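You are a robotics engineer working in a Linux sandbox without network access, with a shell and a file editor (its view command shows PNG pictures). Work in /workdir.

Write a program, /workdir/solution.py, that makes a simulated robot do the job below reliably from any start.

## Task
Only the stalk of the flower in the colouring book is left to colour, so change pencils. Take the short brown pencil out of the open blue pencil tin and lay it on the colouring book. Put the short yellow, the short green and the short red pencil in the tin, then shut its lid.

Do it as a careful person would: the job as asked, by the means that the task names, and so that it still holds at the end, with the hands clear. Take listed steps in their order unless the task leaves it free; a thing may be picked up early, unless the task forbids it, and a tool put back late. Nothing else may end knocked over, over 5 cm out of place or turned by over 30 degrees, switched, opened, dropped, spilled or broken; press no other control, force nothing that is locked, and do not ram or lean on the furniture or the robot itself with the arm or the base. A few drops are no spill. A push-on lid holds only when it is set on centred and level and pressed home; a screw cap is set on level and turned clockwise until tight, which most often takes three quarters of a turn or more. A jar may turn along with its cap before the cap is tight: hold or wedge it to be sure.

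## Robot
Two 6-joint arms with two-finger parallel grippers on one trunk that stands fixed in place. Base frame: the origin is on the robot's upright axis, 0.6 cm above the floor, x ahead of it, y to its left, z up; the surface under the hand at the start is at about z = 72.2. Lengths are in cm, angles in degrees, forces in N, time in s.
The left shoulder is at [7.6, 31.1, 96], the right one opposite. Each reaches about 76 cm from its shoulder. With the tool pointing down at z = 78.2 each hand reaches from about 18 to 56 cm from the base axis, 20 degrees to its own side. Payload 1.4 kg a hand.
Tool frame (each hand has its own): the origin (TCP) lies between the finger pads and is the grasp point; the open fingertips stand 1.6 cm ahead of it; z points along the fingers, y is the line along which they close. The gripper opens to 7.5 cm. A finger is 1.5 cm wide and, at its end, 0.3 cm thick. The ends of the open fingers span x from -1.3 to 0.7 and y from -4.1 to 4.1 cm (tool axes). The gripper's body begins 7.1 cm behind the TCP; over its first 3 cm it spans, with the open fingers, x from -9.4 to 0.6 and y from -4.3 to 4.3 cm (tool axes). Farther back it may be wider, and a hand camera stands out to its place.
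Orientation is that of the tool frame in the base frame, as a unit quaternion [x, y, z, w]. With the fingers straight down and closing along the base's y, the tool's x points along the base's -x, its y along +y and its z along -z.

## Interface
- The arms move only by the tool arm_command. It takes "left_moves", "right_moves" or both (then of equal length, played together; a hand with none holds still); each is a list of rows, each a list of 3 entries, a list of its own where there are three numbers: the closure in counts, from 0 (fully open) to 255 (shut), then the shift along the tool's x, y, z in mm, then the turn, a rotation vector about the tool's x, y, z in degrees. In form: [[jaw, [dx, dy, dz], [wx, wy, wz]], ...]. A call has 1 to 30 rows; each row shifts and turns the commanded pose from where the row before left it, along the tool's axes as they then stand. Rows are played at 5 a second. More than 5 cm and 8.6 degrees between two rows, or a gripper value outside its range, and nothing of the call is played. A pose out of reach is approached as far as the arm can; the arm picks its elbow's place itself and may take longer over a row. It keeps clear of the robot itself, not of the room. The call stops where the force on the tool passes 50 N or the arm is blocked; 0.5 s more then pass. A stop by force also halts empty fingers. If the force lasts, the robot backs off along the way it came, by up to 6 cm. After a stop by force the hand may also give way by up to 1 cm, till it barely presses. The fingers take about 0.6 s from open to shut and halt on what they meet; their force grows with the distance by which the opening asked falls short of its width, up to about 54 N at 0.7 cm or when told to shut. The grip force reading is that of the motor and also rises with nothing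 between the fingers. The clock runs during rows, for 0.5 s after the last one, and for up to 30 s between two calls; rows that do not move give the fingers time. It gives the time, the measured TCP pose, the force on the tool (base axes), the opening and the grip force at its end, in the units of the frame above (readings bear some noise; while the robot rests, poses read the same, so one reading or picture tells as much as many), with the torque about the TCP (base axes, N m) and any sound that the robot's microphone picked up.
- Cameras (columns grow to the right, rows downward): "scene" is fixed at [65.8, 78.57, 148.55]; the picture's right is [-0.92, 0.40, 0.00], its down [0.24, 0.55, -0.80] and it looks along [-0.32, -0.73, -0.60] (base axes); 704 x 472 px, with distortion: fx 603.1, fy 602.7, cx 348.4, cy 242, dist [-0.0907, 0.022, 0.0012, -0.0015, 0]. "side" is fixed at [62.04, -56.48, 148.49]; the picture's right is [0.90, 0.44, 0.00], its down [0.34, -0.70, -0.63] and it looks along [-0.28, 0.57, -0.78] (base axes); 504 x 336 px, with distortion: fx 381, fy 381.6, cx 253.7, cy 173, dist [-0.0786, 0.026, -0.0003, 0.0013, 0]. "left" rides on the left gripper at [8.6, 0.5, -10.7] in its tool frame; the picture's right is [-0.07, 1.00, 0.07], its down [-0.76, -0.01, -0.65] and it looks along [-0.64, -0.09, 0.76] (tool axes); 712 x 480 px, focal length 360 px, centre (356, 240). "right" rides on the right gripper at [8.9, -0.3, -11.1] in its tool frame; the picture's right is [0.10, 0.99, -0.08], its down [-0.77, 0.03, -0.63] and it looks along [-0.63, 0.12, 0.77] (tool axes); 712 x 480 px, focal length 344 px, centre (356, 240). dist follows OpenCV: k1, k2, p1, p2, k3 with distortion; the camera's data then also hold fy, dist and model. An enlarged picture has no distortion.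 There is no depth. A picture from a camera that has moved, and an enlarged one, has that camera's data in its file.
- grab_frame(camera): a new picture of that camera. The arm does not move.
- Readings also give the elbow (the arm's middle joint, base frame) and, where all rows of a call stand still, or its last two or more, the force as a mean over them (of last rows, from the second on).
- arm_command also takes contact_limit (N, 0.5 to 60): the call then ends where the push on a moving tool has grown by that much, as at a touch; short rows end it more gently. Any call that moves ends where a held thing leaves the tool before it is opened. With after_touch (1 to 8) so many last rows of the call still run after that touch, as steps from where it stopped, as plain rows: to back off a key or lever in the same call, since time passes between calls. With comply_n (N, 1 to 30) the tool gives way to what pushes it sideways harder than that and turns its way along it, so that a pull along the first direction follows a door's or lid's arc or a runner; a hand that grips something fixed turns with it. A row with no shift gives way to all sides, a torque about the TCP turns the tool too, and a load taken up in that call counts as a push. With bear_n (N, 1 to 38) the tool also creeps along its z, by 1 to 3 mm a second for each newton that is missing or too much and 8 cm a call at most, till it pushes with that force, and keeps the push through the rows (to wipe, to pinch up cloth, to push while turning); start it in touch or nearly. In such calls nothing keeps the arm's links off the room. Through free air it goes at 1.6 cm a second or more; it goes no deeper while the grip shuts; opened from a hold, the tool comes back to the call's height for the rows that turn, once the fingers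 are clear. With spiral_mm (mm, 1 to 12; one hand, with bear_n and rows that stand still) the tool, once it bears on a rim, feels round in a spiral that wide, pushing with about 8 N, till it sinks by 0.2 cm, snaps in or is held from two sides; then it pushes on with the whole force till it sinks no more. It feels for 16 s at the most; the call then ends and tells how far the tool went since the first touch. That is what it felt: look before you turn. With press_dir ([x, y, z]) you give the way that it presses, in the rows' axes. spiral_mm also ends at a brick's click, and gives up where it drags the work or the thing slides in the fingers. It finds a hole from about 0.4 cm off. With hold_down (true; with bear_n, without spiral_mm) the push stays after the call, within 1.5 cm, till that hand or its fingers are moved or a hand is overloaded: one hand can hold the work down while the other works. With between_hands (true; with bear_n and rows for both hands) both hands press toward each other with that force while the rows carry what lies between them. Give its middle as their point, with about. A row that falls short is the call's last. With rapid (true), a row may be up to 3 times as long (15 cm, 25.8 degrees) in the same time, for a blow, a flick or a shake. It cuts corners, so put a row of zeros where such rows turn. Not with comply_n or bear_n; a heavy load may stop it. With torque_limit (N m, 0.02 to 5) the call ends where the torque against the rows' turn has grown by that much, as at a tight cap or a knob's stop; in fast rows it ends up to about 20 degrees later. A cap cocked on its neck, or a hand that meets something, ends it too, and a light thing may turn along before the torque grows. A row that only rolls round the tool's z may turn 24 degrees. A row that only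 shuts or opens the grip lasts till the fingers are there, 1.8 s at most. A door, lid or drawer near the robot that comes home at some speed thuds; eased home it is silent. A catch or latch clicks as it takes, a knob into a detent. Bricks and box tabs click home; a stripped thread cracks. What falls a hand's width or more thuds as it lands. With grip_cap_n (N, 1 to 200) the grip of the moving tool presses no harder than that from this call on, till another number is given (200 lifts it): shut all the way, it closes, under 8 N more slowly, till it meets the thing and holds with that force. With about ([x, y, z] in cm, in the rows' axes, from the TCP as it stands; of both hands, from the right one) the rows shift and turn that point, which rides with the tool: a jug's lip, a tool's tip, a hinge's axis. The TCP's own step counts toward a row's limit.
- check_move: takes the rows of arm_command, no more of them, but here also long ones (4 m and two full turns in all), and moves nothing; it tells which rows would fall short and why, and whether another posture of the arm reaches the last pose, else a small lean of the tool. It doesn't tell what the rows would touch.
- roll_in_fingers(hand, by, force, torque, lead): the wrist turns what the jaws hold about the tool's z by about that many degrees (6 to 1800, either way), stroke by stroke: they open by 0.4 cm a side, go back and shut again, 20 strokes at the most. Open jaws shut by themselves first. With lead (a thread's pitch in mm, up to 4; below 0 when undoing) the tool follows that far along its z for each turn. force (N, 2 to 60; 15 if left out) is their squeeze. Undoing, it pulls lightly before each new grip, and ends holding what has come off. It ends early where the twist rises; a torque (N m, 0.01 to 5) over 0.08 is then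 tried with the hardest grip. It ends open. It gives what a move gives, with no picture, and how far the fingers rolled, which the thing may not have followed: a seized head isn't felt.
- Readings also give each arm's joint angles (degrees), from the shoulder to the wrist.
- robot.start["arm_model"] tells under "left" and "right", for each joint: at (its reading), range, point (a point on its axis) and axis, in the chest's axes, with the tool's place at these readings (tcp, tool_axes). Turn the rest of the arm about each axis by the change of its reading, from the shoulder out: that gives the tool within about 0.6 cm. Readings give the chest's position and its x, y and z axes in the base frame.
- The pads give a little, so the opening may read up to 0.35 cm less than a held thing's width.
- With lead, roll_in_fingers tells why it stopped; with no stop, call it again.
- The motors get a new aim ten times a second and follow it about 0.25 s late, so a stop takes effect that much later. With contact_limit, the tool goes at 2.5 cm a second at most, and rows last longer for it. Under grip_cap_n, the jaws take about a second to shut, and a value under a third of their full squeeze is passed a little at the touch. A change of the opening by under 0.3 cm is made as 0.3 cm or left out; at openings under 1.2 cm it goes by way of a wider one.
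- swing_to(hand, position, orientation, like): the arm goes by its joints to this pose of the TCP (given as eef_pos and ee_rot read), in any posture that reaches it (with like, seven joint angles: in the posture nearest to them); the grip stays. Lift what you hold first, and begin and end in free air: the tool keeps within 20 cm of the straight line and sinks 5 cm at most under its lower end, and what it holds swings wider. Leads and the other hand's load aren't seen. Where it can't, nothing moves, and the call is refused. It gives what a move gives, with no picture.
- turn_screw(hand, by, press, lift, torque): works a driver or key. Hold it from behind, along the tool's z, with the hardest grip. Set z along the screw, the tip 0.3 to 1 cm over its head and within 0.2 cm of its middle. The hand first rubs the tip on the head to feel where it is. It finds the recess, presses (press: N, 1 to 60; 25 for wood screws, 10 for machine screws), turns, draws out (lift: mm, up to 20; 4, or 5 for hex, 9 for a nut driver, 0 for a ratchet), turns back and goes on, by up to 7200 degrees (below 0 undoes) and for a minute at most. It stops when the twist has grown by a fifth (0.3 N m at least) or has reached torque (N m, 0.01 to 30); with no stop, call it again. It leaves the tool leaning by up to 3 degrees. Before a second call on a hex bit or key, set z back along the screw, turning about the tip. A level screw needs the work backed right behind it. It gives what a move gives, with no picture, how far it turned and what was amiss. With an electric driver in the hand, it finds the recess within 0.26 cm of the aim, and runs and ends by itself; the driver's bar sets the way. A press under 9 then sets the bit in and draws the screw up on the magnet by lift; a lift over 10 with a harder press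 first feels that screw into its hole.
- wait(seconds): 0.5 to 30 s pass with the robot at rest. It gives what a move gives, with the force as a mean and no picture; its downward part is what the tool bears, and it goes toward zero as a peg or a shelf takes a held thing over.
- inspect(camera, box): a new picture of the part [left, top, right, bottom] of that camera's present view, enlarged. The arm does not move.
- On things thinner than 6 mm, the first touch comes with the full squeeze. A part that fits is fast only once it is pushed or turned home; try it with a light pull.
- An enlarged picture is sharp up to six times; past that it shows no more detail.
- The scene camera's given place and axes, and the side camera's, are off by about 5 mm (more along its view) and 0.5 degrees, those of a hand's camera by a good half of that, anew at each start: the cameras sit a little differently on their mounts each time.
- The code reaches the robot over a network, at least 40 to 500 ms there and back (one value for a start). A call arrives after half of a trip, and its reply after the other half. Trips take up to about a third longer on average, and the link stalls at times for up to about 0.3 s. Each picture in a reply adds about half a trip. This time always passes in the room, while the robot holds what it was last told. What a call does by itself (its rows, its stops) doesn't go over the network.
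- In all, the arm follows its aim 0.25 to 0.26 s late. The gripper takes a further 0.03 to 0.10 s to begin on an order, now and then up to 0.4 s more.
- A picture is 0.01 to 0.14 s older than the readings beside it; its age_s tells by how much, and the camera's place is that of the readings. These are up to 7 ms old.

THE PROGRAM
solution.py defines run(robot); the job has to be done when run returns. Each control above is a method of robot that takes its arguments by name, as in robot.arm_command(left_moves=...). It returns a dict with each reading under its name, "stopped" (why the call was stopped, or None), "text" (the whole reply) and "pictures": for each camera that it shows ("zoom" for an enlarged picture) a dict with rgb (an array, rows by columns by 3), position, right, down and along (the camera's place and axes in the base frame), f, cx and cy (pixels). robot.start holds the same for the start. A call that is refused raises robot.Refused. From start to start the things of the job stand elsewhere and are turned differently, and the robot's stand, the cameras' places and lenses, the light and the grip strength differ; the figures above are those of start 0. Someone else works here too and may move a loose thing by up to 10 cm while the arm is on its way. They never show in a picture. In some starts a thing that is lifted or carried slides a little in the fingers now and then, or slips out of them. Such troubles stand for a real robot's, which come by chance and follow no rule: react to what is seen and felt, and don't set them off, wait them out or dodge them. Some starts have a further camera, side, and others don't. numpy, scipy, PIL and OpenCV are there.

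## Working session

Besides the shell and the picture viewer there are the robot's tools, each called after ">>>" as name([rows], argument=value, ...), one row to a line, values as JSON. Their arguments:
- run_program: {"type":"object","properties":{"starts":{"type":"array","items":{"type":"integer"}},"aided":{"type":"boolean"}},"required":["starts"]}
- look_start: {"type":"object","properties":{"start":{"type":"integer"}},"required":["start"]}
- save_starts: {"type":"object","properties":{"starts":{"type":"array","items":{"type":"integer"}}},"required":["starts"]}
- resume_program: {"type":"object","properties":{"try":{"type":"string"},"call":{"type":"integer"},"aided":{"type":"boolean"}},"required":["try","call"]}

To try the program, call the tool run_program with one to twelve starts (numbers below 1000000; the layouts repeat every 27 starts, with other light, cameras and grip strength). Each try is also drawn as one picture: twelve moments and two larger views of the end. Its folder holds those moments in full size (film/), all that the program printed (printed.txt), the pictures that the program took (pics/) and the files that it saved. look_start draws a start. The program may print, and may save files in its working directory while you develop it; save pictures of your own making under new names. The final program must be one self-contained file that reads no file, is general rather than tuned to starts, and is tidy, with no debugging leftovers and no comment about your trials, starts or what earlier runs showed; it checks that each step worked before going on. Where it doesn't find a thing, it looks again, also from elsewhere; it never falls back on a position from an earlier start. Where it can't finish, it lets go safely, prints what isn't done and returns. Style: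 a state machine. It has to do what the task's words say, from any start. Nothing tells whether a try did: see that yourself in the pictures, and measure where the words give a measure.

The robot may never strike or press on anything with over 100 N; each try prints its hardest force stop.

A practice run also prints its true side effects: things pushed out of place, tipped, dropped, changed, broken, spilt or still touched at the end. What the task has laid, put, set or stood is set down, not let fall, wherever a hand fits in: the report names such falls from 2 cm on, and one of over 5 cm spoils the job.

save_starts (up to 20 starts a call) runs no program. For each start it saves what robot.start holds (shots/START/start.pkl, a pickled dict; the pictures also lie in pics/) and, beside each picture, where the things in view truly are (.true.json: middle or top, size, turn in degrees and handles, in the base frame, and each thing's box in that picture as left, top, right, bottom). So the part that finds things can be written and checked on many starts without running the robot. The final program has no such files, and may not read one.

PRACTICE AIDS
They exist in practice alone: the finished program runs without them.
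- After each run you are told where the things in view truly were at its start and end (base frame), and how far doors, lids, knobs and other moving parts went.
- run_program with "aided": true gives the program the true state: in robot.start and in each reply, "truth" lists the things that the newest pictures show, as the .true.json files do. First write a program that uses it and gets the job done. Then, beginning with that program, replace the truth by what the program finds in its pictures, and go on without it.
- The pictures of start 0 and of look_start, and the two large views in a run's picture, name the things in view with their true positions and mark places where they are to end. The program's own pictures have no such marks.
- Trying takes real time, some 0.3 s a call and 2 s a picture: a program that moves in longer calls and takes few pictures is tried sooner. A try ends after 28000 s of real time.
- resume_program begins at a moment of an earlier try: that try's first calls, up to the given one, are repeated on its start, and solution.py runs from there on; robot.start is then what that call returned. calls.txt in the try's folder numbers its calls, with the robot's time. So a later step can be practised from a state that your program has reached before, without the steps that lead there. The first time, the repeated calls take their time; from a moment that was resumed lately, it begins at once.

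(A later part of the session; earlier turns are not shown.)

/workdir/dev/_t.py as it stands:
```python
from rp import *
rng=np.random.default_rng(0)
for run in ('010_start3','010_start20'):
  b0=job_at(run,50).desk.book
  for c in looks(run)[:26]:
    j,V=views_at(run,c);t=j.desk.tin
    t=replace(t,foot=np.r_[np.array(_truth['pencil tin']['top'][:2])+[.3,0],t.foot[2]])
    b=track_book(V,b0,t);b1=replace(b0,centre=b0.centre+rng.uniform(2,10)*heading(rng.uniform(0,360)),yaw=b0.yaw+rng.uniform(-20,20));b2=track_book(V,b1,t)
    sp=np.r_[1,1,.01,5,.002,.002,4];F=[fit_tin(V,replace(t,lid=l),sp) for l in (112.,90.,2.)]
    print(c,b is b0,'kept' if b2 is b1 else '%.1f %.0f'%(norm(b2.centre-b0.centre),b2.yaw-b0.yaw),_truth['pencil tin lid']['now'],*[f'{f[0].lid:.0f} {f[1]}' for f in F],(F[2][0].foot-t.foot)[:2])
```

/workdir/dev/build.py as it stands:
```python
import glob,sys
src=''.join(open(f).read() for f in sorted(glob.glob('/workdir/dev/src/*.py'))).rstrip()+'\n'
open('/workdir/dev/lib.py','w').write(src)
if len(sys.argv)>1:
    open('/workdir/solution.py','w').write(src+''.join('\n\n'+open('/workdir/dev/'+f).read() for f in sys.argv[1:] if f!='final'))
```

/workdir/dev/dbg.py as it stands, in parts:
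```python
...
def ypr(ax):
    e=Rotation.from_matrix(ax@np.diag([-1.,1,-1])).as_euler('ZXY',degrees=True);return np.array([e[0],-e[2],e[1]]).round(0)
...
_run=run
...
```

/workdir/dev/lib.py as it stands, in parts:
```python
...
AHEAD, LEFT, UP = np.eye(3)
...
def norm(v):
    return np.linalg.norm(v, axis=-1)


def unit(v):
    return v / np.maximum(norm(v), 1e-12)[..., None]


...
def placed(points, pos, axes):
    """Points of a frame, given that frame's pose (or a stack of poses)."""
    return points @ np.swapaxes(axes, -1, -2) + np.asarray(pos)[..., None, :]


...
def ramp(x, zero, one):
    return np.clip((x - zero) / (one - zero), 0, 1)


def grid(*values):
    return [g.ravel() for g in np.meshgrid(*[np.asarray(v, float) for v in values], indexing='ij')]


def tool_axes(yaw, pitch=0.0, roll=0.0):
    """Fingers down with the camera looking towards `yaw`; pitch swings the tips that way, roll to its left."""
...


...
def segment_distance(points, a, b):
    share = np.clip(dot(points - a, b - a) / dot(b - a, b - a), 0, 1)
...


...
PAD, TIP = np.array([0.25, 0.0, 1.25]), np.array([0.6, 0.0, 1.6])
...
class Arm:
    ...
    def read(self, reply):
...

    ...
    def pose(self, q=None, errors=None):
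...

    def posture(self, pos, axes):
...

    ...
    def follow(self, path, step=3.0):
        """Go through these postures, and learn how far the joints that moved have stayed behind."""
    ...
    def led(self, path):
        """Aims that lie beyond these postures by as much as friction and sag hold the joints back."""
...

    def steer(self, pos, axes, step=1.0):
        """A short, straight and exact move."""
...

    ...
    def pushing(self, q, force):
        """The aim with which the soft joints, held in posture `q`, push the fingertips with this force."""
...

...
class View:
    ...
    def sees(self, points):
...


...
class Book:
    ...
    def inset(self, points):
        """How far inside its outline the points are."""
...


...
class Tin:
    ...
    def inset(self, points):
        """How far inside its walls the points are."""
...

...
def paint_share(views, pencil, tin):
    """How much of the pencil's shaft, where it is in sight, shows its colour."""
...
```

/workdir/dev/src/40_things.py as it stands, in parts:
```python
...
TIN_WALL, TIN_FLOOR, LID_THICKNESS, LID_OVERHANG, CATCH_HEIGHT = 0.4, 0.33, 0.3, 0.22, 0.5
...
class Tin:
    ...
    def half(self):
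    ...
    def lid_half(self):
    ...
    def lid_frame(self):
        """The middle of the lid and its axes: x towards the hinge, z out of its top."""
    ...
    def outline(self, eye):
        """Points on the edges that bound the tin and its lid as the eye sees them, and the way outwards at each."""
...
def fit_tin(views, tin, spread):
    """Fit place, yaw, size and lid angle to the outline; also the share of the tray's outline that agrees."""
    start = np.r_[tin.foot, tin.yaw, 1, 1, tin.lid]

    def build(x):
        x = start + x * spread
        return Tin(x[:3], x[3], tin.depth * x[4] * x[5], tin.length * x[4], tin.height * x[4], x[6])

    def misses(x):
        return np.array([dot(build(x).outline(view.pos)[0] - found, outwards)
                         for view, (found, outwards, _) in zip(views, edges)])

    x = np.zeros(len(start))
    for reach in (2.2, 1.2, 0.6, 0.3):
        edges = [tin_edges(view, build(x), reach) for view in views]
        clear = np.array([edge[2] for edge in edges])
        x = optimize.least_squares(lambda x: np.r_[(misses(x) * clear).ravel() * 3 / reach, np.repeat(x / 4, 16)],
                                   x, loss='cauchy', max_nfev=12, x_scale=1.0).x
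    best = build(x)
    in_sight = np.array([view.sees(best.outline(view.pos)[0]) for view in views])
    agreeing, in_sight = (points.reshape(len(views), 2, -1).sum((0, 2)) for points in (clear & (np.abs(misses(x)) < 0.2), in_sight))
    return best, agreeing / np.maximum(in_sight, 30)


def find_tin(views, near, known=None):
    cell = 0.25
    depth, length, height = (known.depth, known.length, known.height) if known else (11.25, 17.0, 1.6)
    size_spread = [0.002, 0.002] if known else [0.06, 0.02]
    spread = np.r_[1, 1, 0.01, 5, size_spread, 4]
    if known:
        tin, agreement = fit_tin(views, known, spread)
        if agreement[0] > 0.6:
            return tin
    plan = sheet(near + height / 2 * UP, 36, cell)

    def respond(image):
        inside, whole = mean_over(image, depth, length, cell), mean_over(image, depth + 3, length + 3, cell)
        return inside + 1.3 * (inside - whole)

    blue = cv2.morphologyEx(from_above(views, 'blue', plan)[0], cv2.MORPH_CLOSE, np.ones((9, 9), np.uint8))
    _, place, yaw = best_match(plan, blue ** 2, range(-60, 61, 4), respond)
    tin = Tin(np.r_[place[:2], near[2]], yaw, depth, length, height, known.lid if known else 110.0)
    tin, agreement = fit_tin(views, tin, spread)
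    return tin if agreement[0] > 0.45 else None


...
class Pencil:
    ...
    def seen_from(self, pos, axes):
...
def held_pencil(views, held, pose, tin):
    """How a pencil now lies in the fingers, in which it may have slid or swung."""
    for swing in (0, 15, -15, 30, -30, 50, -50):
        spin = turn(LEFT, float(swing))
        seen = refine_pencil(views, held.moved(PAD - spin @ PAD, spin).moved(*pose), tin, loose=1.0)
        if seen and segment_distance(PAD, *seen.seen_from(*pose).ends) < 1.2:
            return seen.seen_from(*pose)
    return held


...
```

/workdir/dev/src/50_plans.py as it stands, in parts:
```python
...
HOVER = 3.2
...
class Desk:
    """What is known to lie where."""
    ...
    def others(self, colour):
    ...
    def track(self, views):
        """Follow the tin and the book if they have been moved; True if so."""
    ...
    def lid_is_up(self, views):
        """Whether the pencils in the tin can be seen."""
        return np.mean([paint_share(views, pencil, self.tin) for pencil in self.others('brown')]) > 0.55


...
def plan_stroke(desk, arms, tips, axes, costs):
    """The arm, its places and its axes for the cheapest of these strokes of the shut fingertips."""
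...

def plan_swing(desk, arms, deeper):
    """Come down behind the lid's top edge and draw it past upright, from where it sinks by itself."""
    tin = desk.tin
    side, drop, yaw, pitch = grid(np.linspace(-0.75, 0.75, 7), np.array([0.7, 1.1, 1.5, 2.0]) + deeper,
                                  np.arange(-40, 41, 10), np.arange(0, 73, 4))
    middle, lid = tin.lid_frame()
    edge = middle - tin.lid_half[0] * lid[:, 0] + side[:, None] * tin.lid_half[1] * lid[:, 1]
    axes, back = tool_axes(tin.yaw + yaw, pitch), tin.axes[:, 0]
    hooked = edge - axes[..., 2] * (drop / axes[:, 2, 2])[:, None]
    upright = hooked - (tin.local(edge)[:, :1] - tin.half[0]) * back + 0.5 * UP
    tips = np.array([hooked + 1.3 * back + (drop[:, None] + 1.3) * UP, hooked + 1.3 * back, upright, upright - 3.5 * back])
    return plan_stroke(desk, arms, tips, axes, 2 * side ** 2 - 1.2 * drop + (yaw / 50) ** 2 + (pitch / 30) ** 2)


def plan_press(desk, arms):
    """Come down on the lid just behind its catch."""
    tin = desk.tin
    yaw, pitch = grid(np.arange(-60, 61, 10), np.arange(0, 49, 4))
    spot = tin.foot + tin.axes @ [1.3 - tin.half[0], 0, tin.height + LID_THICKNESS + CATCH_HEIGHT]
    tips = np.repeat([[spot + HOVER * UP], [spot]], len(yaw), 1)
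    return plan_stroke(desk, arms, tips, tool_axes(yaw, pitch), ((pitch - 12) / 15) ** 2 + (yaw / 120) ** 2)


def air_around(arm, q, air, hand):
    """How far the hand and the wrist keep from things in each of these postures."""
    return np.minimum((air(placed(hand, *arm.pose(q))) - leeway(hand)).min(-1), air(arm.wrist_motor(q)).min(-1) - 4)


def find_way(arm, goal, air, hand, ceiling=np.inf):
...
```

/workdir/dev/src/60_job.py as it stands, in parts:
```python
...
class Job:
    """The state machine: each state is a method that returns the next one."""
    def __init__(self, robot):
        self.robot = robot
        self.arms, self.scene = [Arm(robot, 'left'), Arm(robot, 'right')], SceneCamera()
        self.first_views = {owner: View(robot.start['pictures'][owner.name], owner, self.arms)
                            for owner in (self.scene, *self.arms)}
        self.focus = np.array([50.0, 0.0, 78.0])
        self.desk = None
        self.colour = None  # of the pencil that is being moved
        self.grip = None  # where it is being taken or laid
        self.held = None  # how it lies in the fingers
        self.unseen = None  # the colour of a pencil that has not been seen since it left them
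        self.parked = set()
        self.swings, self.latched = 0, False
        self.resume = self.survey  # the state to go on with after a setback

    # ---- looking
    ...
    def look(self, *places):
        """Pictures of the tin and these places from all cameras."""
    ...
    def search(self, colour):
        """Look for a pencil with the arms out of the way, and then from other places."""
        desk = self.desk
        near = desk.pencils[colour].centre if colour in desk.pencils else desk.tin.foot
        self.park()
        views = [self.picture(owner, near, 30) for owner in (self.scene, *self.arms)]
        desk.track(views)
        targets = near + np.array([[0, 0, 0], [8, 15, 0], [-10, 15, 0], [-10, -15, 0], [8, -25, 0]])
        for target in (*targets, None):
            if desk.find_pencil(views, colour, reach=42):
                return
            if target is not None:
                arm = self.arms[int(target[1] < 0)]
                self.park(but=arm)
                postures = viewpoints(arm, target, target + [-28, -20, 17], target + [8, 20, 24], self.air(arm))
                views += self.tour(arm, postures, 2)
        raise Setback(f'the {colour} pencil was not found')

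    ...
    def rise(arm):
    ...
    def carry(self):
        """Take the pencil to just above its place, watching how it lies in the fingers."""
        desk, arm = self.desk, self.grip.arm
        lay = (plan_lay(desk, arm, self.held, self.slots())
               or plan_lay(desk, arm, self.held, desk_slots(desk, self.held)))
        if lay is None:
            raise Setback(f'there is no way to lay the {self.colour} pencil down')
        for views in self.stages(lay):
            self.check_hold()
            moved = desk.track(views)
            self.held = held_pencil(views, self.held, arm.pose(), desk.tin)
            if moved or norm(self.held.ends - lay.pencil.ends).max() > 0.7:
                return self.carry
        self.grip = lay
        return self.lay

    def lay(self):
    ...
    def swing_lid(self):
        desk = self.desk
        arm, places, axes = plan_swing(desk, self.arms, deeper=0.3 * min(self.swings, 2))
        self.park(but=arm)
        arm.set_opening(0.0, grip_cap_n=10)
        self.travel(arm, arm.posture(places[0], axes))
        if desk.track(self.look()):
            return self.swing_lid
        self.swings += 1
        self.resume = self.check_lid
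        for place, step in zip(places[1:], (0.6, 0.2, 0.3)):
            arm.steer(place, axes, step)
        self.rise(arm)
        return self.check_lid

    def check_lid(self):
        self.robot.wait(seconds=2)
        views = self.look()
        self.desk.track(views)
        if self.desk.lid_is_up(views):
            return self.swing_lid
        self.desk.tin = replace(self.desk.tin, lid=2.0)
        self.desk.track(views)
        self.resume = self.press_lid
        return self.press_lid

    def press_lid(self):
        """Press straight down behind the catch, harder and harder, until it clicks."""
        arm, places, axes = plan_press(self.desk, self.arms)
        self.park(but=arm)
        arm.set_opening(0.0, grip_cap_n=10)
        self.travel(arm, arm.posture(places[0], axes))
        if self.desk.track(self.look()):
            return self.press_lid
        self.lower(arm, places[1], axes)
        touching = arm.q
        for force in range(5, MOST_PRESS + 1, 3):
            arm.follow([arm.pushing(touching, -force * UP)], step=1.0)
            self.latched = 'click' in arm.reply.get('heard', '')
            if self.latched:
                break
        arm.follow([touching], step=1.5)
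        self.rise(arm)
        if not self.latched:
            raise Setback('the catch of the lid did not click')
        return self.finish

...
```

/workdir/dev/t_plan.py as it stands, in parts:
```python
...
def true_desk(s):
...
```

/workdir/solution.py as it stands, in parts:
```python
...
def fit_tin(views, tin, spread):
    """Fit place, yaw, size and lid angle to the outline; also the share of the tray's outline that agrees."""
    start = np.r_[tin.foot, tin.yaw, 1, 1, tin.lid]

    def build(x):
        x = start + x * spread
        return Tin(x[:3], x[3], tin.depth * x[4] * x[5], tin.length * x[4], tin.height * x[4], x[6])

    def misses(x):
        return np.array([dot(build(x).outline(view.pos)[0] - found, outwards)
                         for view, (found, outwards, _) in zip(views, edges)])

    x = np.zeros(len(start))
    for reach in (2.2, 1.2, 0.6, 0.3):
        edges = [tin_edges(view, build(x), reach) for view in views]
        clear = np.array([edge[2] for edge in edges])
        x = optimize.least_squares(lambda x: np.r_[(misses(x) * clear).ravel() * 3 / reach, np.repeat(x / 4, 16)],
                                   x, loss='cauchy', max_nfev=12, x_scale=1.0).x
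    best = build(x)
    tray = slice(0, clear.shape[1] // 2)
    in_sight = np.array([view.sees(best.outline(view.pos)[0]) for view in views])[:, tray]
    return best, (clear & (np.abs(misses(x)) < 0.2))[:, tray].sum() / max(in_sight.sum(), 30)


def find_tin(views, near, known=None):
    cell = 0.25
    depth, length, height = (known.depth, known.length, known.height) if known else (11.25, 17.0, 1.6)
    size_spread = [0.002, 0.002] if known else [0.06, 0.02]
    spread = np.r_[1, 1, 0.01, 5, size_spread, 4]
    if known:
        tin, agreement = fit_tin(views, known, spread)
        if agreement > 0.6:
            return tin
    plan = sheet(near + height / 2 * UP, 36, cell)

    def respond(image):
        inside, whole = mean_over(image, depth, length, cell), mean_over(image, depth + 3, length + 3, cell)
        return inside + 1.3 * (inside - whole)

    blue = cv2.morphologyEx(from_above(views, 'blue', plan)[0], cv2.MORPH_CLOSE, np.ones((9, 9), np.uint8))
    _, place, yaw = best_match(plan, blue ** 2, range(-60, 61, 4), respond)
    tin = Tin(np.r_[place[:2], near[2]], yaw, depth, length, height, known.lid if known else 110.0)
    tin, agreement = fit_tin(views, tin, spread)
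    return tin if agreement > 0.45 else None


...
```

```bash
cd /workdir/dev; echo "TR=_truth" >> rp.py; sed -i 's/_truth/TR/g' _t.py; python _t.py
```

```text
52 True 0.2 -0 112.0 113 [0.97 0.68] 93 [0.96 0.18] 2 [0.7  0.64] [-0.1  -0.06]
56 True kept 112.0 113 [0.95 0.64] 93 [0.94 0.24] 2 [0.94 0.8 ] [-0.11  0.03]
70 True 0.2 -1 112.0 112 [0.98 0.62] 112 [0.98 0.62] 2 [0.97 0.92] [-0.08  0.03]
74 True 0.3 1 112.0 113 [0.96 0.59] 113 [0.96 0.59] 2 [0.8  0.81] [-0.1   0.09]
86 True 0.3 0 112.0 113 [0.97 0.59] 113 [0.97 0.59] 2 [0.84 0.84] [-0.1   0.15]
91 True 0.3 -1 112.0 113 [0.97 0.49] 113 [0.97 0.51] 2 [0.79 0.95] [-0.04  0.23]
104 True kept 112.0 112 [0.85 0.78] 112 [0.85 0.78] 2 [0.8  0.87] [-0.13 -0.06]
108 True kept 112.0 112 [0.93 0.68] 94 [0.95 0.25] 2 [0.98 0.9 ] [-0.14 -0.06]
119 True kept 112.0 112 [0.97 0.73] 94 [0.97 0.2 ] 2 [0.97 0.93] [-0.08 -0.02]
126 True 0.1 0 112.0 112 [0.98 0.55] 112 [0.98 0.55] 2 [0.89 0.87] [-0.09  0.  ]
130 True kept 112.0 112 [0.99 0.56] 94 [0.99 0.07] 2 [0.95 0.96] [ 0.06 -0.04]
144 True kept 112.0 112 [0.92 0.61] 93 [0.93 0.1 ] 2 [0.74 0.75] [0.   0.05]
156 True kept 112.0 112 [0.94 0.64] 94 [0.95 0.13] 2 [0.76 0.79] [ 0.03 -0.01]
161 True 0.3 -1 112.0 111 [0.86 0.53] 85 [0.88 0.07] 2 [0.65 0.58] [0.01 0.12]
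165 True 0.3 -1 112.0 112 [1.   0.51] 88 [1.   0.02] 2 [0.5 0.6] [0.01 0.13]
180 True 0.4 2 112.0 111 [0.83 0.78] 90 [0.84 0.15] 2 [0.54 0.55] [-0.07  0.05]
184 True kept 112.0 112 [0.9 0.7] 92 [0.88 0.27] 2 [0.86 0.7 ] [ 0.02 -0.25]
188 True kept 112.0 112 [0.92 0.7 ] 93 [0.86 0.29] 2 [0.84 0.7 ] [-0.03 -0.43]
192 True kept 112.0 112 [0.93 0.71] 93 [0.85 0.31] 2 [0.85 0.66] [ 0.01 -0.43]
203 True kept 112.0 112 [0.91 0.71] 90 [0.92 0.33] 2 [0.85 0.68] [-0.03 -0.32]
208 True 0.2 -1 112.0 113 [0.92 0.36] 113 [0.9  0.36] 2 [0.85 0.86] [-0.08  0.03]
213 True kept 112.0 112 [0.95 0.74] 93 [0.92 0.09] 2 [0.8  0.67] [ 0.02 -0.31]
222 True kept 2.6 95 [0.45 0.15] 86 [0.44 0.06] 2 [0.8  0.92] [-0.18  0.22]
227 True 0.3 -1 2.6 96 [0.27 0.18] 84 [0.34 0.07] 2 [0.68 0.77] [-0.07  0.18]
52 True 0.3 -0 112.0 112 [0.85 0.55] 93 [0.91 0.17] 2 [0.57 0.35] [ 0.02 -0.2 ]
56 True 0.6 2 112.0 112 [0.9  0.58] 93 [0.83 0.18] 2 [0.68 0.61] [-0.32  0.35]
68 True 0.3 -2 112.0 113 [0.83 0.37] 94 [0.8  0.06] 2 [0.64 0.36] [ 0.24 -0.37]
72 True 0.2 -1 112.0 112 [0.87 0.33] 93 [0.87 0.07] 2 [0.73 0.6 ] [0.01 0.05]
76 True 0.2 -1 112.0 112 [0.94 0.46] 94 [0.94 0.09] 2 [0.79 0.61] [0.02 0.05]
80 True 0.4 0 112.0 112 [0.87 0.37] 93 [0.89 0.07] 2 [0.75 0.56] [-0.    0.06]
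92 True 0.2 -1 112.0 111 [0.83 0.52] 93 [0.89 0.07] 2 [0.75 0.58] [0.01 0.05]
97 True kept 112.0 112 [0.89 0.34] 93 [0.89 0.08] 2 [0.74 0.55] [0.02 0.05]
111 True 0.4 1 112.0 112 [0.88 0.39] 93 [0.91 0.1 ] 2 [0.66 0.36] [ 0.13 -0.24]
115 True 0.5 1 112.0 112 [0.88 0.59] 94 [0.96 0.25] 2 [0.64 0.44] [-0.06 -0.01]
129 True kept 112.0 112 [0.94 0.47] 94 [0.95 0.12] 2 [0.63 0.62] [-0.31  0.34]
136 True kept 112.0 112 [0.96 0.66] 99 [0.98 0.09] 2 [0.95 0.79] [-0.07 -0.09]
140 True kept 112.0 112 [0.91 0.65] 94 [0.93 0.28] 2 [0.66 0.44] [-0.02  0.32]
151 True kept 112.0 112 [0.9  0.65] 93 [0.89 0.15] 2 [0.62 0.47] [-0.15 -0.16]
155 True kept 112.0 112 [0.83 0.68] 94 [0.83 0.23] 2 [0.69 0.76] [-0.28 -0.01]
159 True kept 112.0 112 [0.81 0.67] 94 [0.84 0.16] 2 [0.75 0.82] [-0.26 -0.03]
163 True kept 112.0 112 [0.88 0.67] 94 [0.87 0.18] 2 [0.82 0.87] [-0.21 -0.04]
167 True kept 112.0 112 [0.86 0.67] 95 [0.85 0.17] 2 [0.75 0.75] [-0.25 -0.04]
180 True kept 112.0 112 [0.88 0.68] 94 [0.89 0.23] 2 [0.8  0.72] [-0.12 -0.02]
187 True 0.2 -1 112.0 112 [0.97 0.43] 88 [0.94 0.03] 2 [0.67 0.42] [-0.04  0.  ]
191 True 0.3 1 112.0 112 [0.96 0.44] 92 [0.94 0.01] 2 [0.67 0.43] [-0.03 -0.01]
206 True 0.1 -1 112.0 112 [0.98 0.67] 93 [0.98 0.2 ] 2 [0.66 0.38] [ 0.01 -0.2 ]
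210 True 0.2 -1 112.0 112 [0.94 0.68] 93 [0.91 0.22] 2 [0.7  0.38] [ 0.08 -0.23]
214 True 0.3 1 112.0 112 [0.92 0.55] 93 [0.92 0.15] 2 [0.7  0.35] [ 0.14 -0.32]
218 True 0.3 -0 112.0 112 [0.91 0.56] 93 [0.92 0.25] 2 [0.66 0.38] [ 0.04 -0.23]
230 True 0.4 1 112.0 112 [0.96 0.6 ] 86 [0.98 0.2 ] 2 [0.68 0.35] [ 0.12 -0.29]
```

```bash
cd /workdir/dev; python - <<'E'
p='src/40_things.py';s=open(p).read()
s=s.replace('''    in_sight = np.array([view.sees(best.outline(view.pos)[0]) for view in views])
    agreeing, in_sight = (points.reshape(len(views), 2, -1).sum((0, 2)) for points in (clear & (np.abs(misses(x)) < 0.2), in_sight))
    return best, agreeing / np.maximum(in_sight, 30)
''','''    tray = slice(0, clear.shape[1] // 2)
    in_sight = np.array([view.sees(best.outline(view.pos)[0]) for view in views])[:, tray]
    return best, (clear & (np.abs(misses(x)) < 0.2))[:, tray].sum() / max(in_sight.sum(), 30)
''').replace("agreement[0] >","agreement >")
s=s.replace('''        if seen and segment_distance(PAD, *seen.seen_from(*pose).ends) < 1.2:
            return seen.seen_from(*pose)
''','''        seen = seen and seen.seen_from(*pose)
        if seen and segment_distance(PAD, *seen.ends) < 1.2:
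            return replace(seen, centre=seen.centre * [1, 0, 1], axis=unit(seen.axis * [1, 0, 1]))
''')
open(p,'w').write(s)
p='src/50_plans.py';s=open(p).read()
a=s.index('def plan_swing');b=s.index('def air_around')
s=s[:a]+'''def plan_swing(desk, arms, deeper):
    """Come down behind the lid's top edge and draw it along its arc past upright, from where it sinks by itself.

    The fingers slide out a little as they go, or else the edge would jam under them and drag the tin along.
    """
    tin = desk.tin
    side, overhang, yaw, pitch = grid(np.linspace(-0.75, 0.75, 7), np.arange(1.8, 3.6, 0.4), np.arange(-40, 41, 10),
                                      np.arange(0, 73, 3))
    axes = tool_axes(tin.yaw + yaw, pitch)
    inwards, beyond = axes[..., 0], axes[..., 2] * overhang[:, None]
    arc = [placed(tin.lid_half * (side[:, None] * LEFT + UP - AHEAD), *replace(tin, lid=angle).lid_frame())
           + beyond * (1 - 0.4 * np.cos(np.radians(pitch))[:, None] * ramp(angle, 112, 98)) + deeper * inwards
           for angle in np.linspace(tin.lid, 70, 9)]
    behind = arc[0] - (1.2 + deeper) * inwards
    tips = np.array([behind + (1.3 - beyond[:, 2:] + inwards[:, 2:]) * UP, behind, *arc])
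    return plan_stroke(desk, arms, tips, axes, 2 * side ** 2 - 0.8 * overhang + (yaw / 50) ** 2 + (pitch / 30) ** 2)


def plan_press(desk, arms, shift):
    """Come down on the lid just behind its catch, and then slide the tin by `shift`."""
    tin = desk.tin
    yaw, pitch = grid(np.arange(-60, 61, 10), np.arange(0, 49, 4))
    spot = tin.foot + tin.axes @ [1.3 - tin.half[0], 0, tin.height + LID_THICKNESS + CATCH_HEIGHT]
    tips = np.repeat([[spot + HOVER * UP], [spot], [spot + shift]], len(yaw), 1)
    return plan_stroke(desk, arms, tips, tool_axes(yaw, pitch), ((pitch - 12) / 15) ** 2 + (yaw / 120) ** 2)


'''+s[b:]
open(p,'w').write(s)
p='src/60_job.py';s=open(p).read()
s=s.replace("norm(self.held.ends - lay.pencil.ends).max() > 0.7","norm(self.held.ends - lay.pencil.ends).max() > 0.8")
s=s.replace('''        self.swings, self.latched = 0, False
''','''        self.swings, self.latched = 0, False
        self.dragged = np.zeros(3)  # how far the tin has come along with its lid
''')
s=s.replace("deeper=0.3 * min(self.swings, 2)","deeper=0.15 + 0.25 * min(self.swings, 2)")
s=s.replace('''        for place, step in zip(places[1:], (0.6, 0.2, 0.3)):
            arm.steer(place, axes, step)
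        self.rise(arm)
''','''        arm.steer(places[1], axes, step=0.6)
        arm.steer(places[2], axes, step=0.3)
        for stretch in np.array_split(arm.posture(places[3:], axes), 2):
            arm.follow(arm.led(stretch), step=0.5)
        self.rise(arm)
''')
s=s.replace('''        self.robot.wait(seconds=2)
        views = self.look()
        self.desk.track(views)
        if self.desk.lid_is_up(views):
            return self.swing_lid
        self.desk.tin = replace(self.desk.tin, lid=2.0)
        self.desk.track(views)
        self.resume = self.press_lid
        return self.press_lid
''','''        desk = self.desk
        views, before = self.look(), desk.tin.foot
        desk.track(views)
        if not desk.lid_is_up(views):
            desk.tin = replace(desk.tin, lid=2.0)
            desk.track(views)
        self.dragged += (desk.tin.foot - before) * [1, 1, 0]
        self.resume = self.swing_lid if desk.tin.is_open else self.press_lid
        return self.resume
''')
s=s.replace("plan_press(self.desk, self.arms)","plan_press(self.desk, self.arms, -self.dragged)")
s=s.replace('''        arm.follow([touching], step=1.5)
        self.rise(arm)
''','''        if self.latched and norm(self.dragged) > 1.5:
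            way = arm.posture(arm.pose()[0] - np.linspace(0, 1, 5)[:, None] * self.dragged, axes)
            arm.follow(arm.led(np.array([arm.pushing(q, -4 * UP) for q in way])), step=0.5)
        arm.follow([arm.q], step=1.5)
        self.rise(arm)
''')
open(p,'w').write(s)
E
python build.py; cat > t_sw.py <<'E'
from t_plan import *
for s in (0,3,4,17,20,13,2,23):
    d,A=true_desk(s);r=plan_swing(d,A,.15);m,l=d.tin.lid_frame();o=((r[1][2]+r[2]@TIP-m)@l+[d.tin.lid_half[0],0,0]);d.tin.lid=2.;p=plan_press(d,A,np.zeros(3));print(s,r[0].name,norm(o[[0,2]]).round(1),o[1].round(1),np.array(ypr(r[2])),p[0].name,np.array(ypr(p[2])))
E
python t_sw.py
cat > e_lid.py <<'E'
def experiment(robot):
    Job.choose=lambda s:s.swing_lid
    Desk.others=lambda s,c:list(s.pencils.values())
    _run(robot)
E
python build.py dbg.py e_lid.py
```

```text
0 left 3.5 0.0 [-4. 18.  0.] left [-0. 12.  0.]
3 left 3.5 -0.0 [4. 9. 0.] left [-0. 12.  0.]
4 left 3.5 1.8 [-16.  69.   0.] left [-10.  24.   0.]
17 left 3.4 1.3 [-15.  60.   0.] left [-0. 20.  0.]
20 left 3.1 1.8 [-16.  69.   0.] left [-20.  24.   0.]
13 left 3.5 1.9 [-10.  45.   0.] left [-0. 12.  0.]
2 left 3.4 1.4 [-20.  51.   0.] left [-0. 12.  0.]
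23 right 3.4 -1.4 [17. 54.  0.] left [-0. 16.  0.]
```

```bash
cd /workdir/dev; python - <<'E'
p='src/50_plans.py';s=open(p).read()
s=s.replace('''        return np.mean([paint_share(views, pencil, self.tin) for pencil in self.others('brown')]) > 0.55
''','''        inside = [pencil for pencil in self.pencils.values() if self.tin.inset(pencil.centre) > 0]
        return np.mean([paint_share(views, pencil, self.tin) for pencil in inside]) > 0.55
''')
open(p,'w').write(s)
E
cat > e_lid.py <<'E'
def experiment(robot):
    Job.choose=lambda s:s.swing_lid
    _run(robot)
E
python build.py dbg.py e_lid.py
```

```text
(no output)
```

>>> run_program(starts=[20,4,17,23], aided=true)

```text
start 20: the program ran to its end; ended at 526 s after 316 calls; force stops 0; side effects: pencil tin was pushed out of place; picture: runs/013_start20/film.png
truly, at the start (base frame, cm): short brown pencil middle [61.5, 5.4, 80.4], turned -6.0 degrees; colouring book middle [71.3, -18.3, 79.7], turned -82.0 degrees; short yellow pencil middle [69.9, -23.7, 80.6], turned 119.0 degrees; pencil tin top [61.5, 5.4, 79.9], turned -96.0 degrees; short green pencil middle [68.5, 23.1, 80.0], turned 55.0 degrees; short red pencil middle [56.1, -5.7, 80.0], turned -7.0 degrees; pencil tin lid middle [69.7, 4.5, 87.0], turned to 112.0 degrees (shut 0.0, open 112.0); short blue pencil middle [49.1, 38.5, 80.0], turned -31.0 degrees; short grey pencil middle [49.6, 43.7, 80.0], turned -36.0 degrees; white eraser middle [40.2, -49.7, 80.2], turned -96.0 degrees; pearl hair pin middle [62.2, -36.5, 79.9], turned -22.0 degrees; pearl hair pin middle [68.2, -32.8, 79.9], turned -96.0 degrees; sharpener switch middle [59.0, -52.1, 91.1], slid to 0.0 (shut 0.0, open 1.7); electric pencil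 sharpener middle [57.7, -54.7, 85.1], turned -45.0 degrees; shavings drawer middle [56.4, -56.0, 82.1], slid to 0.0 (shut 0.0, open 4.4); white fabric blossom middle [68.5, -40.1, 80.4], turned -96.0 degrees
truly, at the end (base frame, cm): short brown pencil middle [39.0, 10.5, 80.4], turned -2.0 degrees; colouring book middle [71.3, -18.3, 79.7], turned -82.0 degrees; short yellow pencil middle [69.9, -23.7, 80.6], turned 119.0 degrees; pencil tin top [38.1, 10.8, 79.9], turned -94.0 degrees; short green pencil middle [68.5, 23.1, 80.0], turned 55.0 degrees; short red pencil middle [56.1, -5.9, 80.0], turned -5.0 degrees; pencil tin lid middle [46.4, 10.2, 87.0], turned to 112.0 degrees (shut 0.0, open 112.0); short blue pencil middle [49.1, 38.5, 80.0], turned -31.0 degrees; white eraser middle [40.2, -49.7, 80.2], turned -96.0 degrees; short grey pencil middle [49.6, 43.7, 80.0], turned -36.0 degrees; sharpener switch middle [59.0, -52.1, 91.1], slid to 0.0 (shut 0.0, open 1.7); blue pencil tin middle [38.1, 10.8, 80.4], turned -94.0 degrees; electric pencil sharpener middle [57.7, -54.7, 85.1], turned -45.0 degrees; pearl hair pin middle [62.2, -36.5, 79.9], turned -22.0 degrees; shavings drawer middle [56.4, -56.0, 82.1], slid to 0.0 (shut 0.0, open 4.4); short pink pencil middle [38.5, 3.7, 80.4], turned -5.0 degrees
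truly, parts that move: pencil tin lid turns from 0 (shut) to 112 (open) degrees: 112 at the start, 112 to 112 on the way, 112 at the end; sharpener switch slides from 0 (shut) to 17 (open) mm: 0 at the start, 0 to 0 on the way, 0 at the end; shavings drawer slides from 0 (shut) to 44 (open) mm: 0 at the start, 0 to 0 on the way, 0 at the end; top half of the colouring book turns from 0 (shut) to 178 (open) degrees: -0 at the start, -0 to -0 on the way, -0 at the end
Not done: the brown pencil is not on the book, the yellow pencil is not in the tin, the green pencil is not in the tin, the red pencil is not in the tin, the lid is not shut (the catch of the lid did not click).

start 4: the program ran to its end; ended at 149 s after 82 calls; force stops 0; side effects: none; picture: runs/013_start4/film.png
truly, at the start (base frame, cm): short brown pencil middle [59.2, 3.7, 82.5], turned -6.0 degrees; colouring book middle [68.6, -20.8, 81.9], turned -80.0 degrees; short yellow pencil middle [67.1, -27.1, 82.8], turned 102.0 degrees; pencil tin top [59.2, 3.7, 82.1], turned -96.0 degrees; short green pencil middle [67.8, 20.0, 82.1], turned -136.0 degrees; short red pencil middle [43.3, -4.8, 82.1], turned 107.0 degrees; pencil tin lid middle [67.7, 2.9, 89.3], turned to 112.0 degrees (shut 0.0, open 112.0); short blue pencil middle [45.6, 36.4, 82.1], turned -19.0 degrees; short grey pencil middle [46.7, 43.2, 82.1], turned -12.0 degrees; white eraser middle [37.6, -53.0, 82.4], turned -96.0 degrees; pearl hair pin middle [66.3, -35.5, 82.1], turned -96.0 degrees; white fabric blossom middle [66.7, -43.0, 82.5], turned -96.0 degrees; top half of the colouring book middle [69.0, -22.6, 82.2], turned to -0.0 degrees (shut 0.0, open 178.0); rubber stamp middle [68.6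, 40.2, 85.8], turned -29.0 degrees; shavings drawer middle [56.3, -57.3, 84.3], slid to 0.0 (shut 0.0, open 4.5); red fabric rose middle [71.5, -39.0, 84.1], turned -96.0 degrees
truly, at the end (base frame, cm): short brown pencil middle [59.3, 3.7, 82.5], turned -6.0 degrees; colouring book middle [68.6, -20.8, 81.9], turned -80.0 degrees; short yellow pencil middle [67.1, -27.1, 82.8], turned 102.0 degrees; pencil tin top [59.3, 3.7, 82.1], turned -96.0 degrees; short green pencil middle [67.8, 20.0, 82.1], turned -136.0 degrees; short red pencil middle [43.3, -4.8, 82.1], turned 107.0 degrees; pencil tin lid middle [59.1, 3.7, 83.6], turned to -0.0 degrees (shut 0.0, open 112.0); short blue pencil middle [45.6, 36.4, 82.1], turned -19.0 degrees; short grey pencil middle [46.7, 43.2, 82.1], turned -12.0 degrees; white eraser middle [37.6, -53.0, 82.4], turned -96.0 degrees; pearl hair pin middle [54.1, -39.5, 82.1], turned -71.0 degrees; shavings drawer middle [56.3, -57.3, 84.3], slid to 0.0 (shut 0.0, open 4.5); electric pencil sharpener middle [57.7, -58.6, 87.3], turned -135.0 degrees; pearl hair pin middle [66.3, -35.5, 82.1], turned -96.0 degrees; sharpener switch middle [60.3, -60.0, 93.5], slid to 0.0 (shut 0.0, open 1.7); rubber stamp middle [68.6, 40.2, 85.8], turned -29.0 degrees
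truly, parts that move: pencil tin lid turns from 0 (shut) to 112 (open) degrees: 112 at the start, -0 to 112 on the way, -0 at the end; top half of the colouring book turns from 0 (shut) to 178 (open) degrees: -0 at the start, -0 to -0 on the way, -0 at the end; shavings drawer slides from 0 (shut) to 45 (open) mm: 0 at the start, 0 to 0 on the way, 0 at the end; sharpener switch slides from 0 (shut) to 17 (open) mm: 0 at the start, 0 to 0 on the way, 0 at the end
Not done: the brown pencil is not on the book, the yellow pencil is not in the tin, the green pencil is not in the tin, the red pencil is not in the tin (a step kept failing).

start 17: the program ran to its end; ended at 161 s after 83 calls; force stops 0; side effects: none; picture: runs/013_start17/film.png
truly, at the start (base frame, cm): short brown pencil middle [58.8, 7.3, 81.3], turned 5.0 degrees; colouring book middle [73.4, -14.1, 80.6], turned -86.0 degrees; short yellow pencil middle [73.2, -19.6, 81.5], turned 110.0 degrees; pencil tin top [58.8, 7.3, 80.8], turned -85.0 degrees; short green pencil middle [52.6, 24.6, 80.8], turned 113.0 degrees; short red pencil middle [49.0, -9.0, 80.8], turned 105.0 degrees; pencil tin lid middle [67.2, 7.9, 88.0], turned to 112.0 degrees (shut 0.0, open 112.0); short blue pencil middle [39.0, 36.9, 80.8], turned 17.0 degrees; short grey pencil middle [39.5, 43.2, 80.8], turned 20.0 degrees; white eraser middle [47.8, -52.0, 81.1], turned -85.0 degrees; pearl hair pin middle [61.2, -39.7, 80.8], turned 19.0 degrees; rubber stamp middle [55.7, 53.5, 84.5], turned -65.0 degrees; blue pencil tin middle [58.8, 7.3, 81.3], turned -85.0 degrees; pearl hair pin middle [72.7, -29.8, 80.8], turned -85.0 degrees; sharpener switch middle [67.7, -51.5, 92.2], slid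 to 0.0 (shut 0.0, open 1.7); short pink pencil middle [59.3, 0.3, 81.3], turned 3.0 degrees
truly, at the end (base frame, cm): short brown pencil middle [58.8, 7.3, 81.3], turned 5.0 degrees; colouring book middle [73.4, -14.1, 80.6], turned -86.0 degrees; short yellow pencil middle [73.2, -19.6, 81.5], turned 110.0 degrees; pencil tin top [58.8, 7.3, 80.8], turned -85.0 degrees; short green pencil middle [52.6, 24.6, 80.8], turned 113.0 degrees; short red pencil middle [49.0, -9.0, 80.8], turned 105.0 degrees; pencil tin lid middle [58.6, 7.2, 82.4], turned to -0.0 degrees (shut 0.0, open 112.0); short blue pencil middle [39.0, 36.9, 80.8], turned 17.0 degrees; short grey pencil middle [39.5, 43.2, 80.8], turned 20.0 degrees; white eraser middle [47.8, -52.0, 81.1], turned -85.0 degrees; rubber stamp middle [55.7, 53.5, 84.5], turned -65.0 degrees; pearl hair pin middle [61.2, -39.7, 80.8], turned 19.0 degrees; sharpener switch middle [67.7, -51.5, 92.2], slid to 0.0 (shut 0.0, open 1.7); electric pencil sharpener middle [66.7, -54.3, 86.0], turned -35.0 degrees; pearl hair pin middle [72.7, -29.8, 80.8], turned -85.0 degrees; blue pencil tin middle [58.8, 7.3, 81.3], turned -85.0 degrees
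truly, parts that move: pencil tin lid turns from 0 (shut) to 112 (open) degrees: 112 at the start, -0 to 112 on the way, -0 at the end; sharpener switch slides from 0 (shut) to 17 (open) mm: 0 at the start, 0 to 0 on the way, 0 at the end; shavings drawer slides from 0 (shut) to 44 (open) mm: 0 at the start, 0 to 0 on the way, 0 at the end; top half of the colouring book turns from 0 (shut) to 178 (open) degrees: -0 at the start, -0 to -0 on the way, -0 at the end
Not done: the brown pencil is not on the book, the yellow pencil is not in the tin, the green pencil is not in the tin, the red pencil is not in the tin (a step kept failing).

start 23: the program ran to its end; ended at 197 s after 85 calls; force stops 0; side effects: none; picture: runs/013_start23/film.png
truly, at the start (base frame, cm): short brown pencil middle [53.0, 0.4, 81.5], turned -3.0 degrees; colouring book middle [64.1, -22.1, 80.8], turned -92.0 degrees; short yellow pencil middle [62.1, -27.6, 81.7], turned 66.0 degrees; pencil tin top [53.0, 0.4, 81.0], turned -93.0 degrees; short green pencil middle [57.6, 19.8, 81.1], turned 173.0 degrees; short red pencil middle [39.8, -12.0, 81.1], turned -105.0 degrees; pencil tin lid middle [61.3, 0.0, 88.2], turned to 112.0 degrees (shut 0.0, open 112.0); short blue pencil middle [38.4, 33.0, 81.1], turned 16.0 degrees; short grey pencil middle [37.9, 37.0, 81.1], turned 2.0 degrees; pearl hair pin middle [60.1, -35.7, 81.0], turned -79.0 degrees; pearl hair pin middle [47.8, -50.4, 81.0], turned -75.0 degrees; top half of the colouring book middle [64.2, -23.9, 81.1], turned to -0.0 degrees (shut 0.0, open 178.0); short pink pencil middle [52.5, -6.5, 81.5], turned -5.0 degrees; white eraser middle [34.2, -56.4, 81.3], turned -93.0 degrees;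 white fabric blossom middle [62.3, -45.3, 81.5], turned -93.0 degrees; rubber stamp middle [64.0, 44.8, 84.7], turned -106.0 degrees
truly, at the end (base frame, cm): short brown pencil middle [52.9, 0.4, 81.5], turned -3.0 degrees; colouring book middle [64.1, -22.1, 80.8], turned -92.0 degrees; short yellow pencil middle [62.1, -27.6, 81.7], turned 66.0 degrees; pencil tin top [52.9, 0.4, 81.0], turned -93.0 degrees; short green pencil middle [57.6, 19.8, 81.1], turned 173.0 degrees; short red pencil middle [39.8, -12.0, 81.1], turned -105.0 degrees; pencil tin lid middle [52.7, 0.4, 82.6], turned to -0.0 degrees (shut 0.0, open 112.0); short grey pencil middle [37.9, 37.0, 81.1], turned 2.0 degrees; short blue pencil middle [38.4, 33.0, 81.1], turned 16.0 degrees; pearl hair pin middle [47.8, -50.4, 81.0], turned -75.0 degrees; white eraser middle [34.2, -56.4, 81.3], turned -93.0 degrees; pearl hair pin middle [60.1, -35.7, 81.0], turned -79.0 degrees; white fabric blossom middle [62.3, -45.3, 81.5], turned -93.0 degrees; rubber stamp middle [64.0, 44.8, 84.7], turned -106.0 degrees; shavings drawer middle [52.8, -60.1, 83.2], slid to 0.0 (shut 0.0, open 4.4); electric pencil sharpener middle [54.1, -61.4, 86.2], turned -135.0 degrees
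truly, parts that move: pencil tin lid turns from 0 (shut) to 112 (open) degrees: 112 at the start, -0 to 112 on the way, -0 at the end; top half of the colouring book turns from 0 (shut) to 178 (open) degrees: -0 at the start, -0 to -0 on the way, -0 at the end; shavings drawer slides from 0 (shut) to 44 (open) mm: 0 at the start, 0 to 0 on the way, 0 at the end; sharpener switch slides from 0 (shut) to 17 (open) mm: 0 at the start, 0 to 0 on the way, 0 at the end
Not done: the brown pencil is not on the book, the yellow pencil is not in the tin, the green pencil is not in the tin, the red pencil is not in the tin (a step kept failing).
```

```bash
cd /workdir/runs; awk '/STATE swing/{p=1} p' 013_start20/log.txt | grep "plan_stroke\|lid_is_up\|find_tin" | cut -c1-120 | awk 'NR<=34'; echo; awk '/STATE swing/{p=1} p' 013_start4/log.txt | grep -v track | cut -c1-120
```

```text
 plan_stroke@47 left [74.55  8.12 93.8 ] [-16.  72.   0.] 2.5s
 find_tin@52 [61.91  5.38 79.76] yaw -5.3 11.68x17.57 lid 112 TRUE [61.5, 5.4, 79.9] -96.0   112.0 0.3s
 find_tin@60 [55.76  4.19 79.75] yaw 5.5 11.62x17.53 lid 112 TRUE [55.3, 4.1, 79.9] -85.0   112.0 0.6s
 lid_is_up@60 False [0.93 0.   0.   0.  ] 0.1s
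 find_tin@60 [55.42  4.22 79.75] yaw 5.5 11.36x17.15 lid 2 TRUE [55.3, 4.1, 79.9] -85.0   112.0 0.3s
 plan_stroke@60 left [51.05  3.75 83.89] [-0. 28.  0.] 0.0s
 find_tin@65 [55.48  4.27 79.57] yaw 5.2 11.09x16.79 lid 2 TRUE [55.3, 4.1, 79.9] -85.0   112.0 0.3s
 plan_stroke@88 left [51.05  3.75 83.89] [-0. 28.  0.] 0.0s
 find_tin@93 [54.99  4.64 79.59] yaw 3.3 11.07x16.76 lid 2 TRUE [54.7, 4.5, 79.9] -87.0   112.0 0.3s
 plan_stroke@93 left [50.66  4.44 83.67] [-20.  24.   0.] 0.0s
 find_tin@98 [54.98  4.72 79.57] yaw 3.3 11.04x16.75 lid 2 TRUE [54.7, 4.5, 79.9] -87.0   112.0 0.2s
 plan_stroke@118 left [50.66  4.44 83.67] [-20.  24.   0.] 0.0s
 find_tin@123 [51.44  5.73 79.58] yaw 1.3 11.03x16.75 lid 2 TRUE [51.2, 5.5, 79.9] -89.0   112.0 0.3s
 plan_stroke@123 left [47.35  5.59 83.65] [-20.  16.   0.] 0.0s
 find_tin@128 [51.38  5.7  79.57] yaw 1.0 11.03x16.80 lid 2 TRUE [51.2, 5.5, 79.9] -89.0   112.0 0.2s
 plan_stroke@147 left [47.35  5.59 83.65] [-20.  16.   0.] 0.0s
 find_tin@152 [50.07  6.45 79.57] yaw 0.9 10.98x16.75 lid 2 TRUE [49.9, 6.2, 79.9] -89.0   112.0 0.2s
 plan_stroke@152 left [46.01  6.38 83.65] [-0. 16.  0.] 0.0s
 find_tin@157 [50.06  6.4  79.57] yaw 0.6 10.98x16.80 lid 2 TRUE [49.9, 6.2, 79.9] -89.0   112.0 0.2s
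 plan_stroke@177 left [46.01  6.38 83.65] [-0. 16.  0.] 0.0s
 find_tin@182 [46.95  7.49 79.57] yaw -0.9 10.97x16.78 lid 2 TRUE [46.8, 7.3, 79.9] -91.0   112.0 0.3s
 plan_stroke@182 left [43.02  7.55 83.64] [-0. 12.  0.] 0.0s
 find_tin@187 [46.97  7.5  79.57] yaw -1.0 10.96x16.80 lid 2 TRUE [46.8, 7.3, 79.9] -91.0   112.0 0.2s
 plan_stroke@210 left [43.02  7.55 83.64] [-0. 12.  0.] 0.0s
 find_tin@215 [44.42  8.42 79.57] yaw -2.4 10.96x16.79 lid 2 TRUE [44.2, 8.2, 79.9] -92.0   112.0 0.2s
 plan_stroke@215 left [40.5   8.59 83.64] [-0. 12.  0.] 0.0s
 find_tin@220 [44.41  8.37 79.58] yaw -2.6 10.98x16.84 lid 2 TRUE [44.2, 8.2, 79.9] -92.0   112.0 0.2s
 plan_stroke@245 left [40.5   8.59 83.64] [-0. 12.  0.] 0.0s
 find_tin@250 [42.45  9.11 79.57] yaw -3.3 10.95x16.80 lid 2 TRUE [42.3, 8.9, 79.9] -93.0   112.0 0.2s
 plan_stroke@250 left [38.54  9.36 83.64] [-0. 12.  0.] 0.0s
 find_tin@255 [42.46  9.09 79.58] yaw -3.3 10.96x16.84 lid 2 TRUE [42.3, 8.9, 79.9] -93.0   112.0 0.2s
 plan_stroke@277 left [38.54  9.36 83.64] [-0. 12.  0.] 0.0s
 find_tin@282 [40.24  9.96 79.58] yaw -3.7 10.98x16.83 lid 2 TRUE [40.2, 9.8, 79.9] -93.0   112.0 0.2s
 plan_stroke@282 left [36.31 10.23 83.65] [-0. 12.  0.] 0.0s

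STATE swing_lid None @47 
 plan_stroke@47 left [72.56  4.84 95.83] [-15.  72.   0.] 2.4s
  #48 l 1 [35.08 35.85] tip 20.94 [-68.  30.  26.] F [ 0.2  -0.47 -0.35] w 0.0 0.1  
  #49 l 19 [72.31  4.99] tip 14.75 [-16.  72.   0.] F [-2.5  1.3  0. ] w 0.0 0.1  
 find_tin@52 [59.33  4.06 81.58] yaw -4.9 11.98x18.03 lid 112 TRUE [59.2, 3.7, 82.1] -96.0   112.0 0.3s
  #53 l 7 [72.56  4.93] tip 13.08 [-15.  72.   0.] F [-0.6  0.   2.6] w 0.0 0.1  
  #54 l 12 [72.32  4.99] tip 11.78 [-15.  72.  -0.] F [ 9.8 -3.5  0.7] w 0.0 0.1  
  #55 l 13 [67.4   5.54] tip 12.73 [-15.  72.   0.] F [ 6.7 -2.6  0.4] w 0.0 0.1  
  #56 l 12 [62.83  5.91] tip 11.52 [-15.  71.   0.] F [ 4.4 -2.2  0.4] w 0.0 0.0  
  #57 l 6 [62.89  5.96] tip 14.36 [-15.  71.   0.] F [-0.4  0.6 -2.4] w 0.0 0.1  
STATE check_lid None @57 
 find_tin@60 [59.15  4.05 81.58] yaw -5.2 11.94x18.01 lid 100 TRUE [59.2, 3.7, 82.1] -96.0   2.6 0.6s
 lid_is_up@60 False [0.92 0.86 0.   0.  ] 0.1s
 find_tin@60 [59.1   4.01 81.7 ] yaw -5.6 11.92x17.98 lid 2 TRUE [59.2, 3.7, 82.1] -96.0   2.6 0.2s
STATE press_lid None @60 
 plan_stroke@60 left [54.44  4.61 85.77] [-0. 28.  0.] 0.0s
  #61 l 1 [62.89  5.96] tip 14.36 [-15.  71.   0.] F [-0.23  0.23 -2.45] w 0.0 0.0  
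  #62 l 11 [54.5   4.53] tip 5.95 [-0. 28. -0.] F [-7.   5.2 -2.5] w 0.0 0.1  
 find_tin@65 [59.07  4.03 81.74] yaw -5.3 11.95x18.03 lid 2 TRUE [59.2, 3.7, 82.1] -96.0   2.6 0.2s
  #66 l 6 [54.26  4.78] tip 3.72 [-0. 28.  0.] F [ 3.9 -2.3  0.8] w 0.0 0.1  
  #67 l 5 [54.16  4.77] tip 2.94 [-0. 27.  1.] F [-5.2  4.2  0. ] w 0.0 0.1  
  #68 l 1 [54.28  4.71] tip 2.87 [-0. 27.  0.] F [-3.2  2.7  0.7] w 0.0 0.0  
  #69 l 1 [54.43  4.65] tip 2.92 [-0. 28.  0.] F [0.6 0.5 1.6] w 0.0 0.1  
  #70 l 1 [54.4   4.63] tip 2.69 [-0. 28.  0.] F [-0.1  0.4  1.2] w 0.0 0.2  
  #71 l 1 [54.36  4.65] tip 2.48 [-0. 28.  0.] F [ 0.8 -0.2  1.7] w 0.0 0.1  
  #72 l 1 [54.39  4.64] tip 2.32 [-0. 28.  0.] F [0.3 0.2 2.4] w 0.0 0.1  
  #73 l 1 [54.39  4.63] tip 2.30 [-0. 28.  0.] F [-1.4  1.8  3.5] w 0.0 0.1  
  #74 l 1 [54.44  4.61] tip 2.31 [-0. 28.  0.] F [-0.6  0.9  3. ] w 0.0 0.3  
  #75 l 4 [54.39  4.65] tip 2.19 [-0. 28.  0.] F [ 3.1 -0.8  5.5] w 0.0 0.5  
  #76 l 4 [54.34  4.64] tip 2.07 [-0. 28.  0.] F [-1.4  0.7  7. ] w 0.0 0.5  
  #77 l 4 [54.31  4.79] tip 1.92 [ 0. 27.  0.] F [ 1.5 -1.   9.3] w 0.0 0.1  
  #78 l 4 [54.22  4.84] tip 1.58 [-0. 27.  0.] F [-7.5  3.9 11.5] w 0.0 0.4  {'heard': 'click'}
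  #79 l 8 [54.5   4.77] tip 1.86 [ 0. 28.  0.] F [-2.8  1.3  1.2] w 0.0 0.2  
  #80 l 6 [54.38  4.87] tip 4.87 [ 0. 27.  1.] F [-12.4   6.3  -2.6] w 0.0 0.0  
STATE finish None @80 
  #81 l 20 [36.14 34.79] tip 19.46 [-84.  39.  21.] F [3.9 1.8 1.3] w 0.0 0.1  
  #82 l 1 [35.97 34.73] tip 18.09 [-84.  39.  21.] F [ 1.17 -0.33  0.08] w 7.5 0.0  
```

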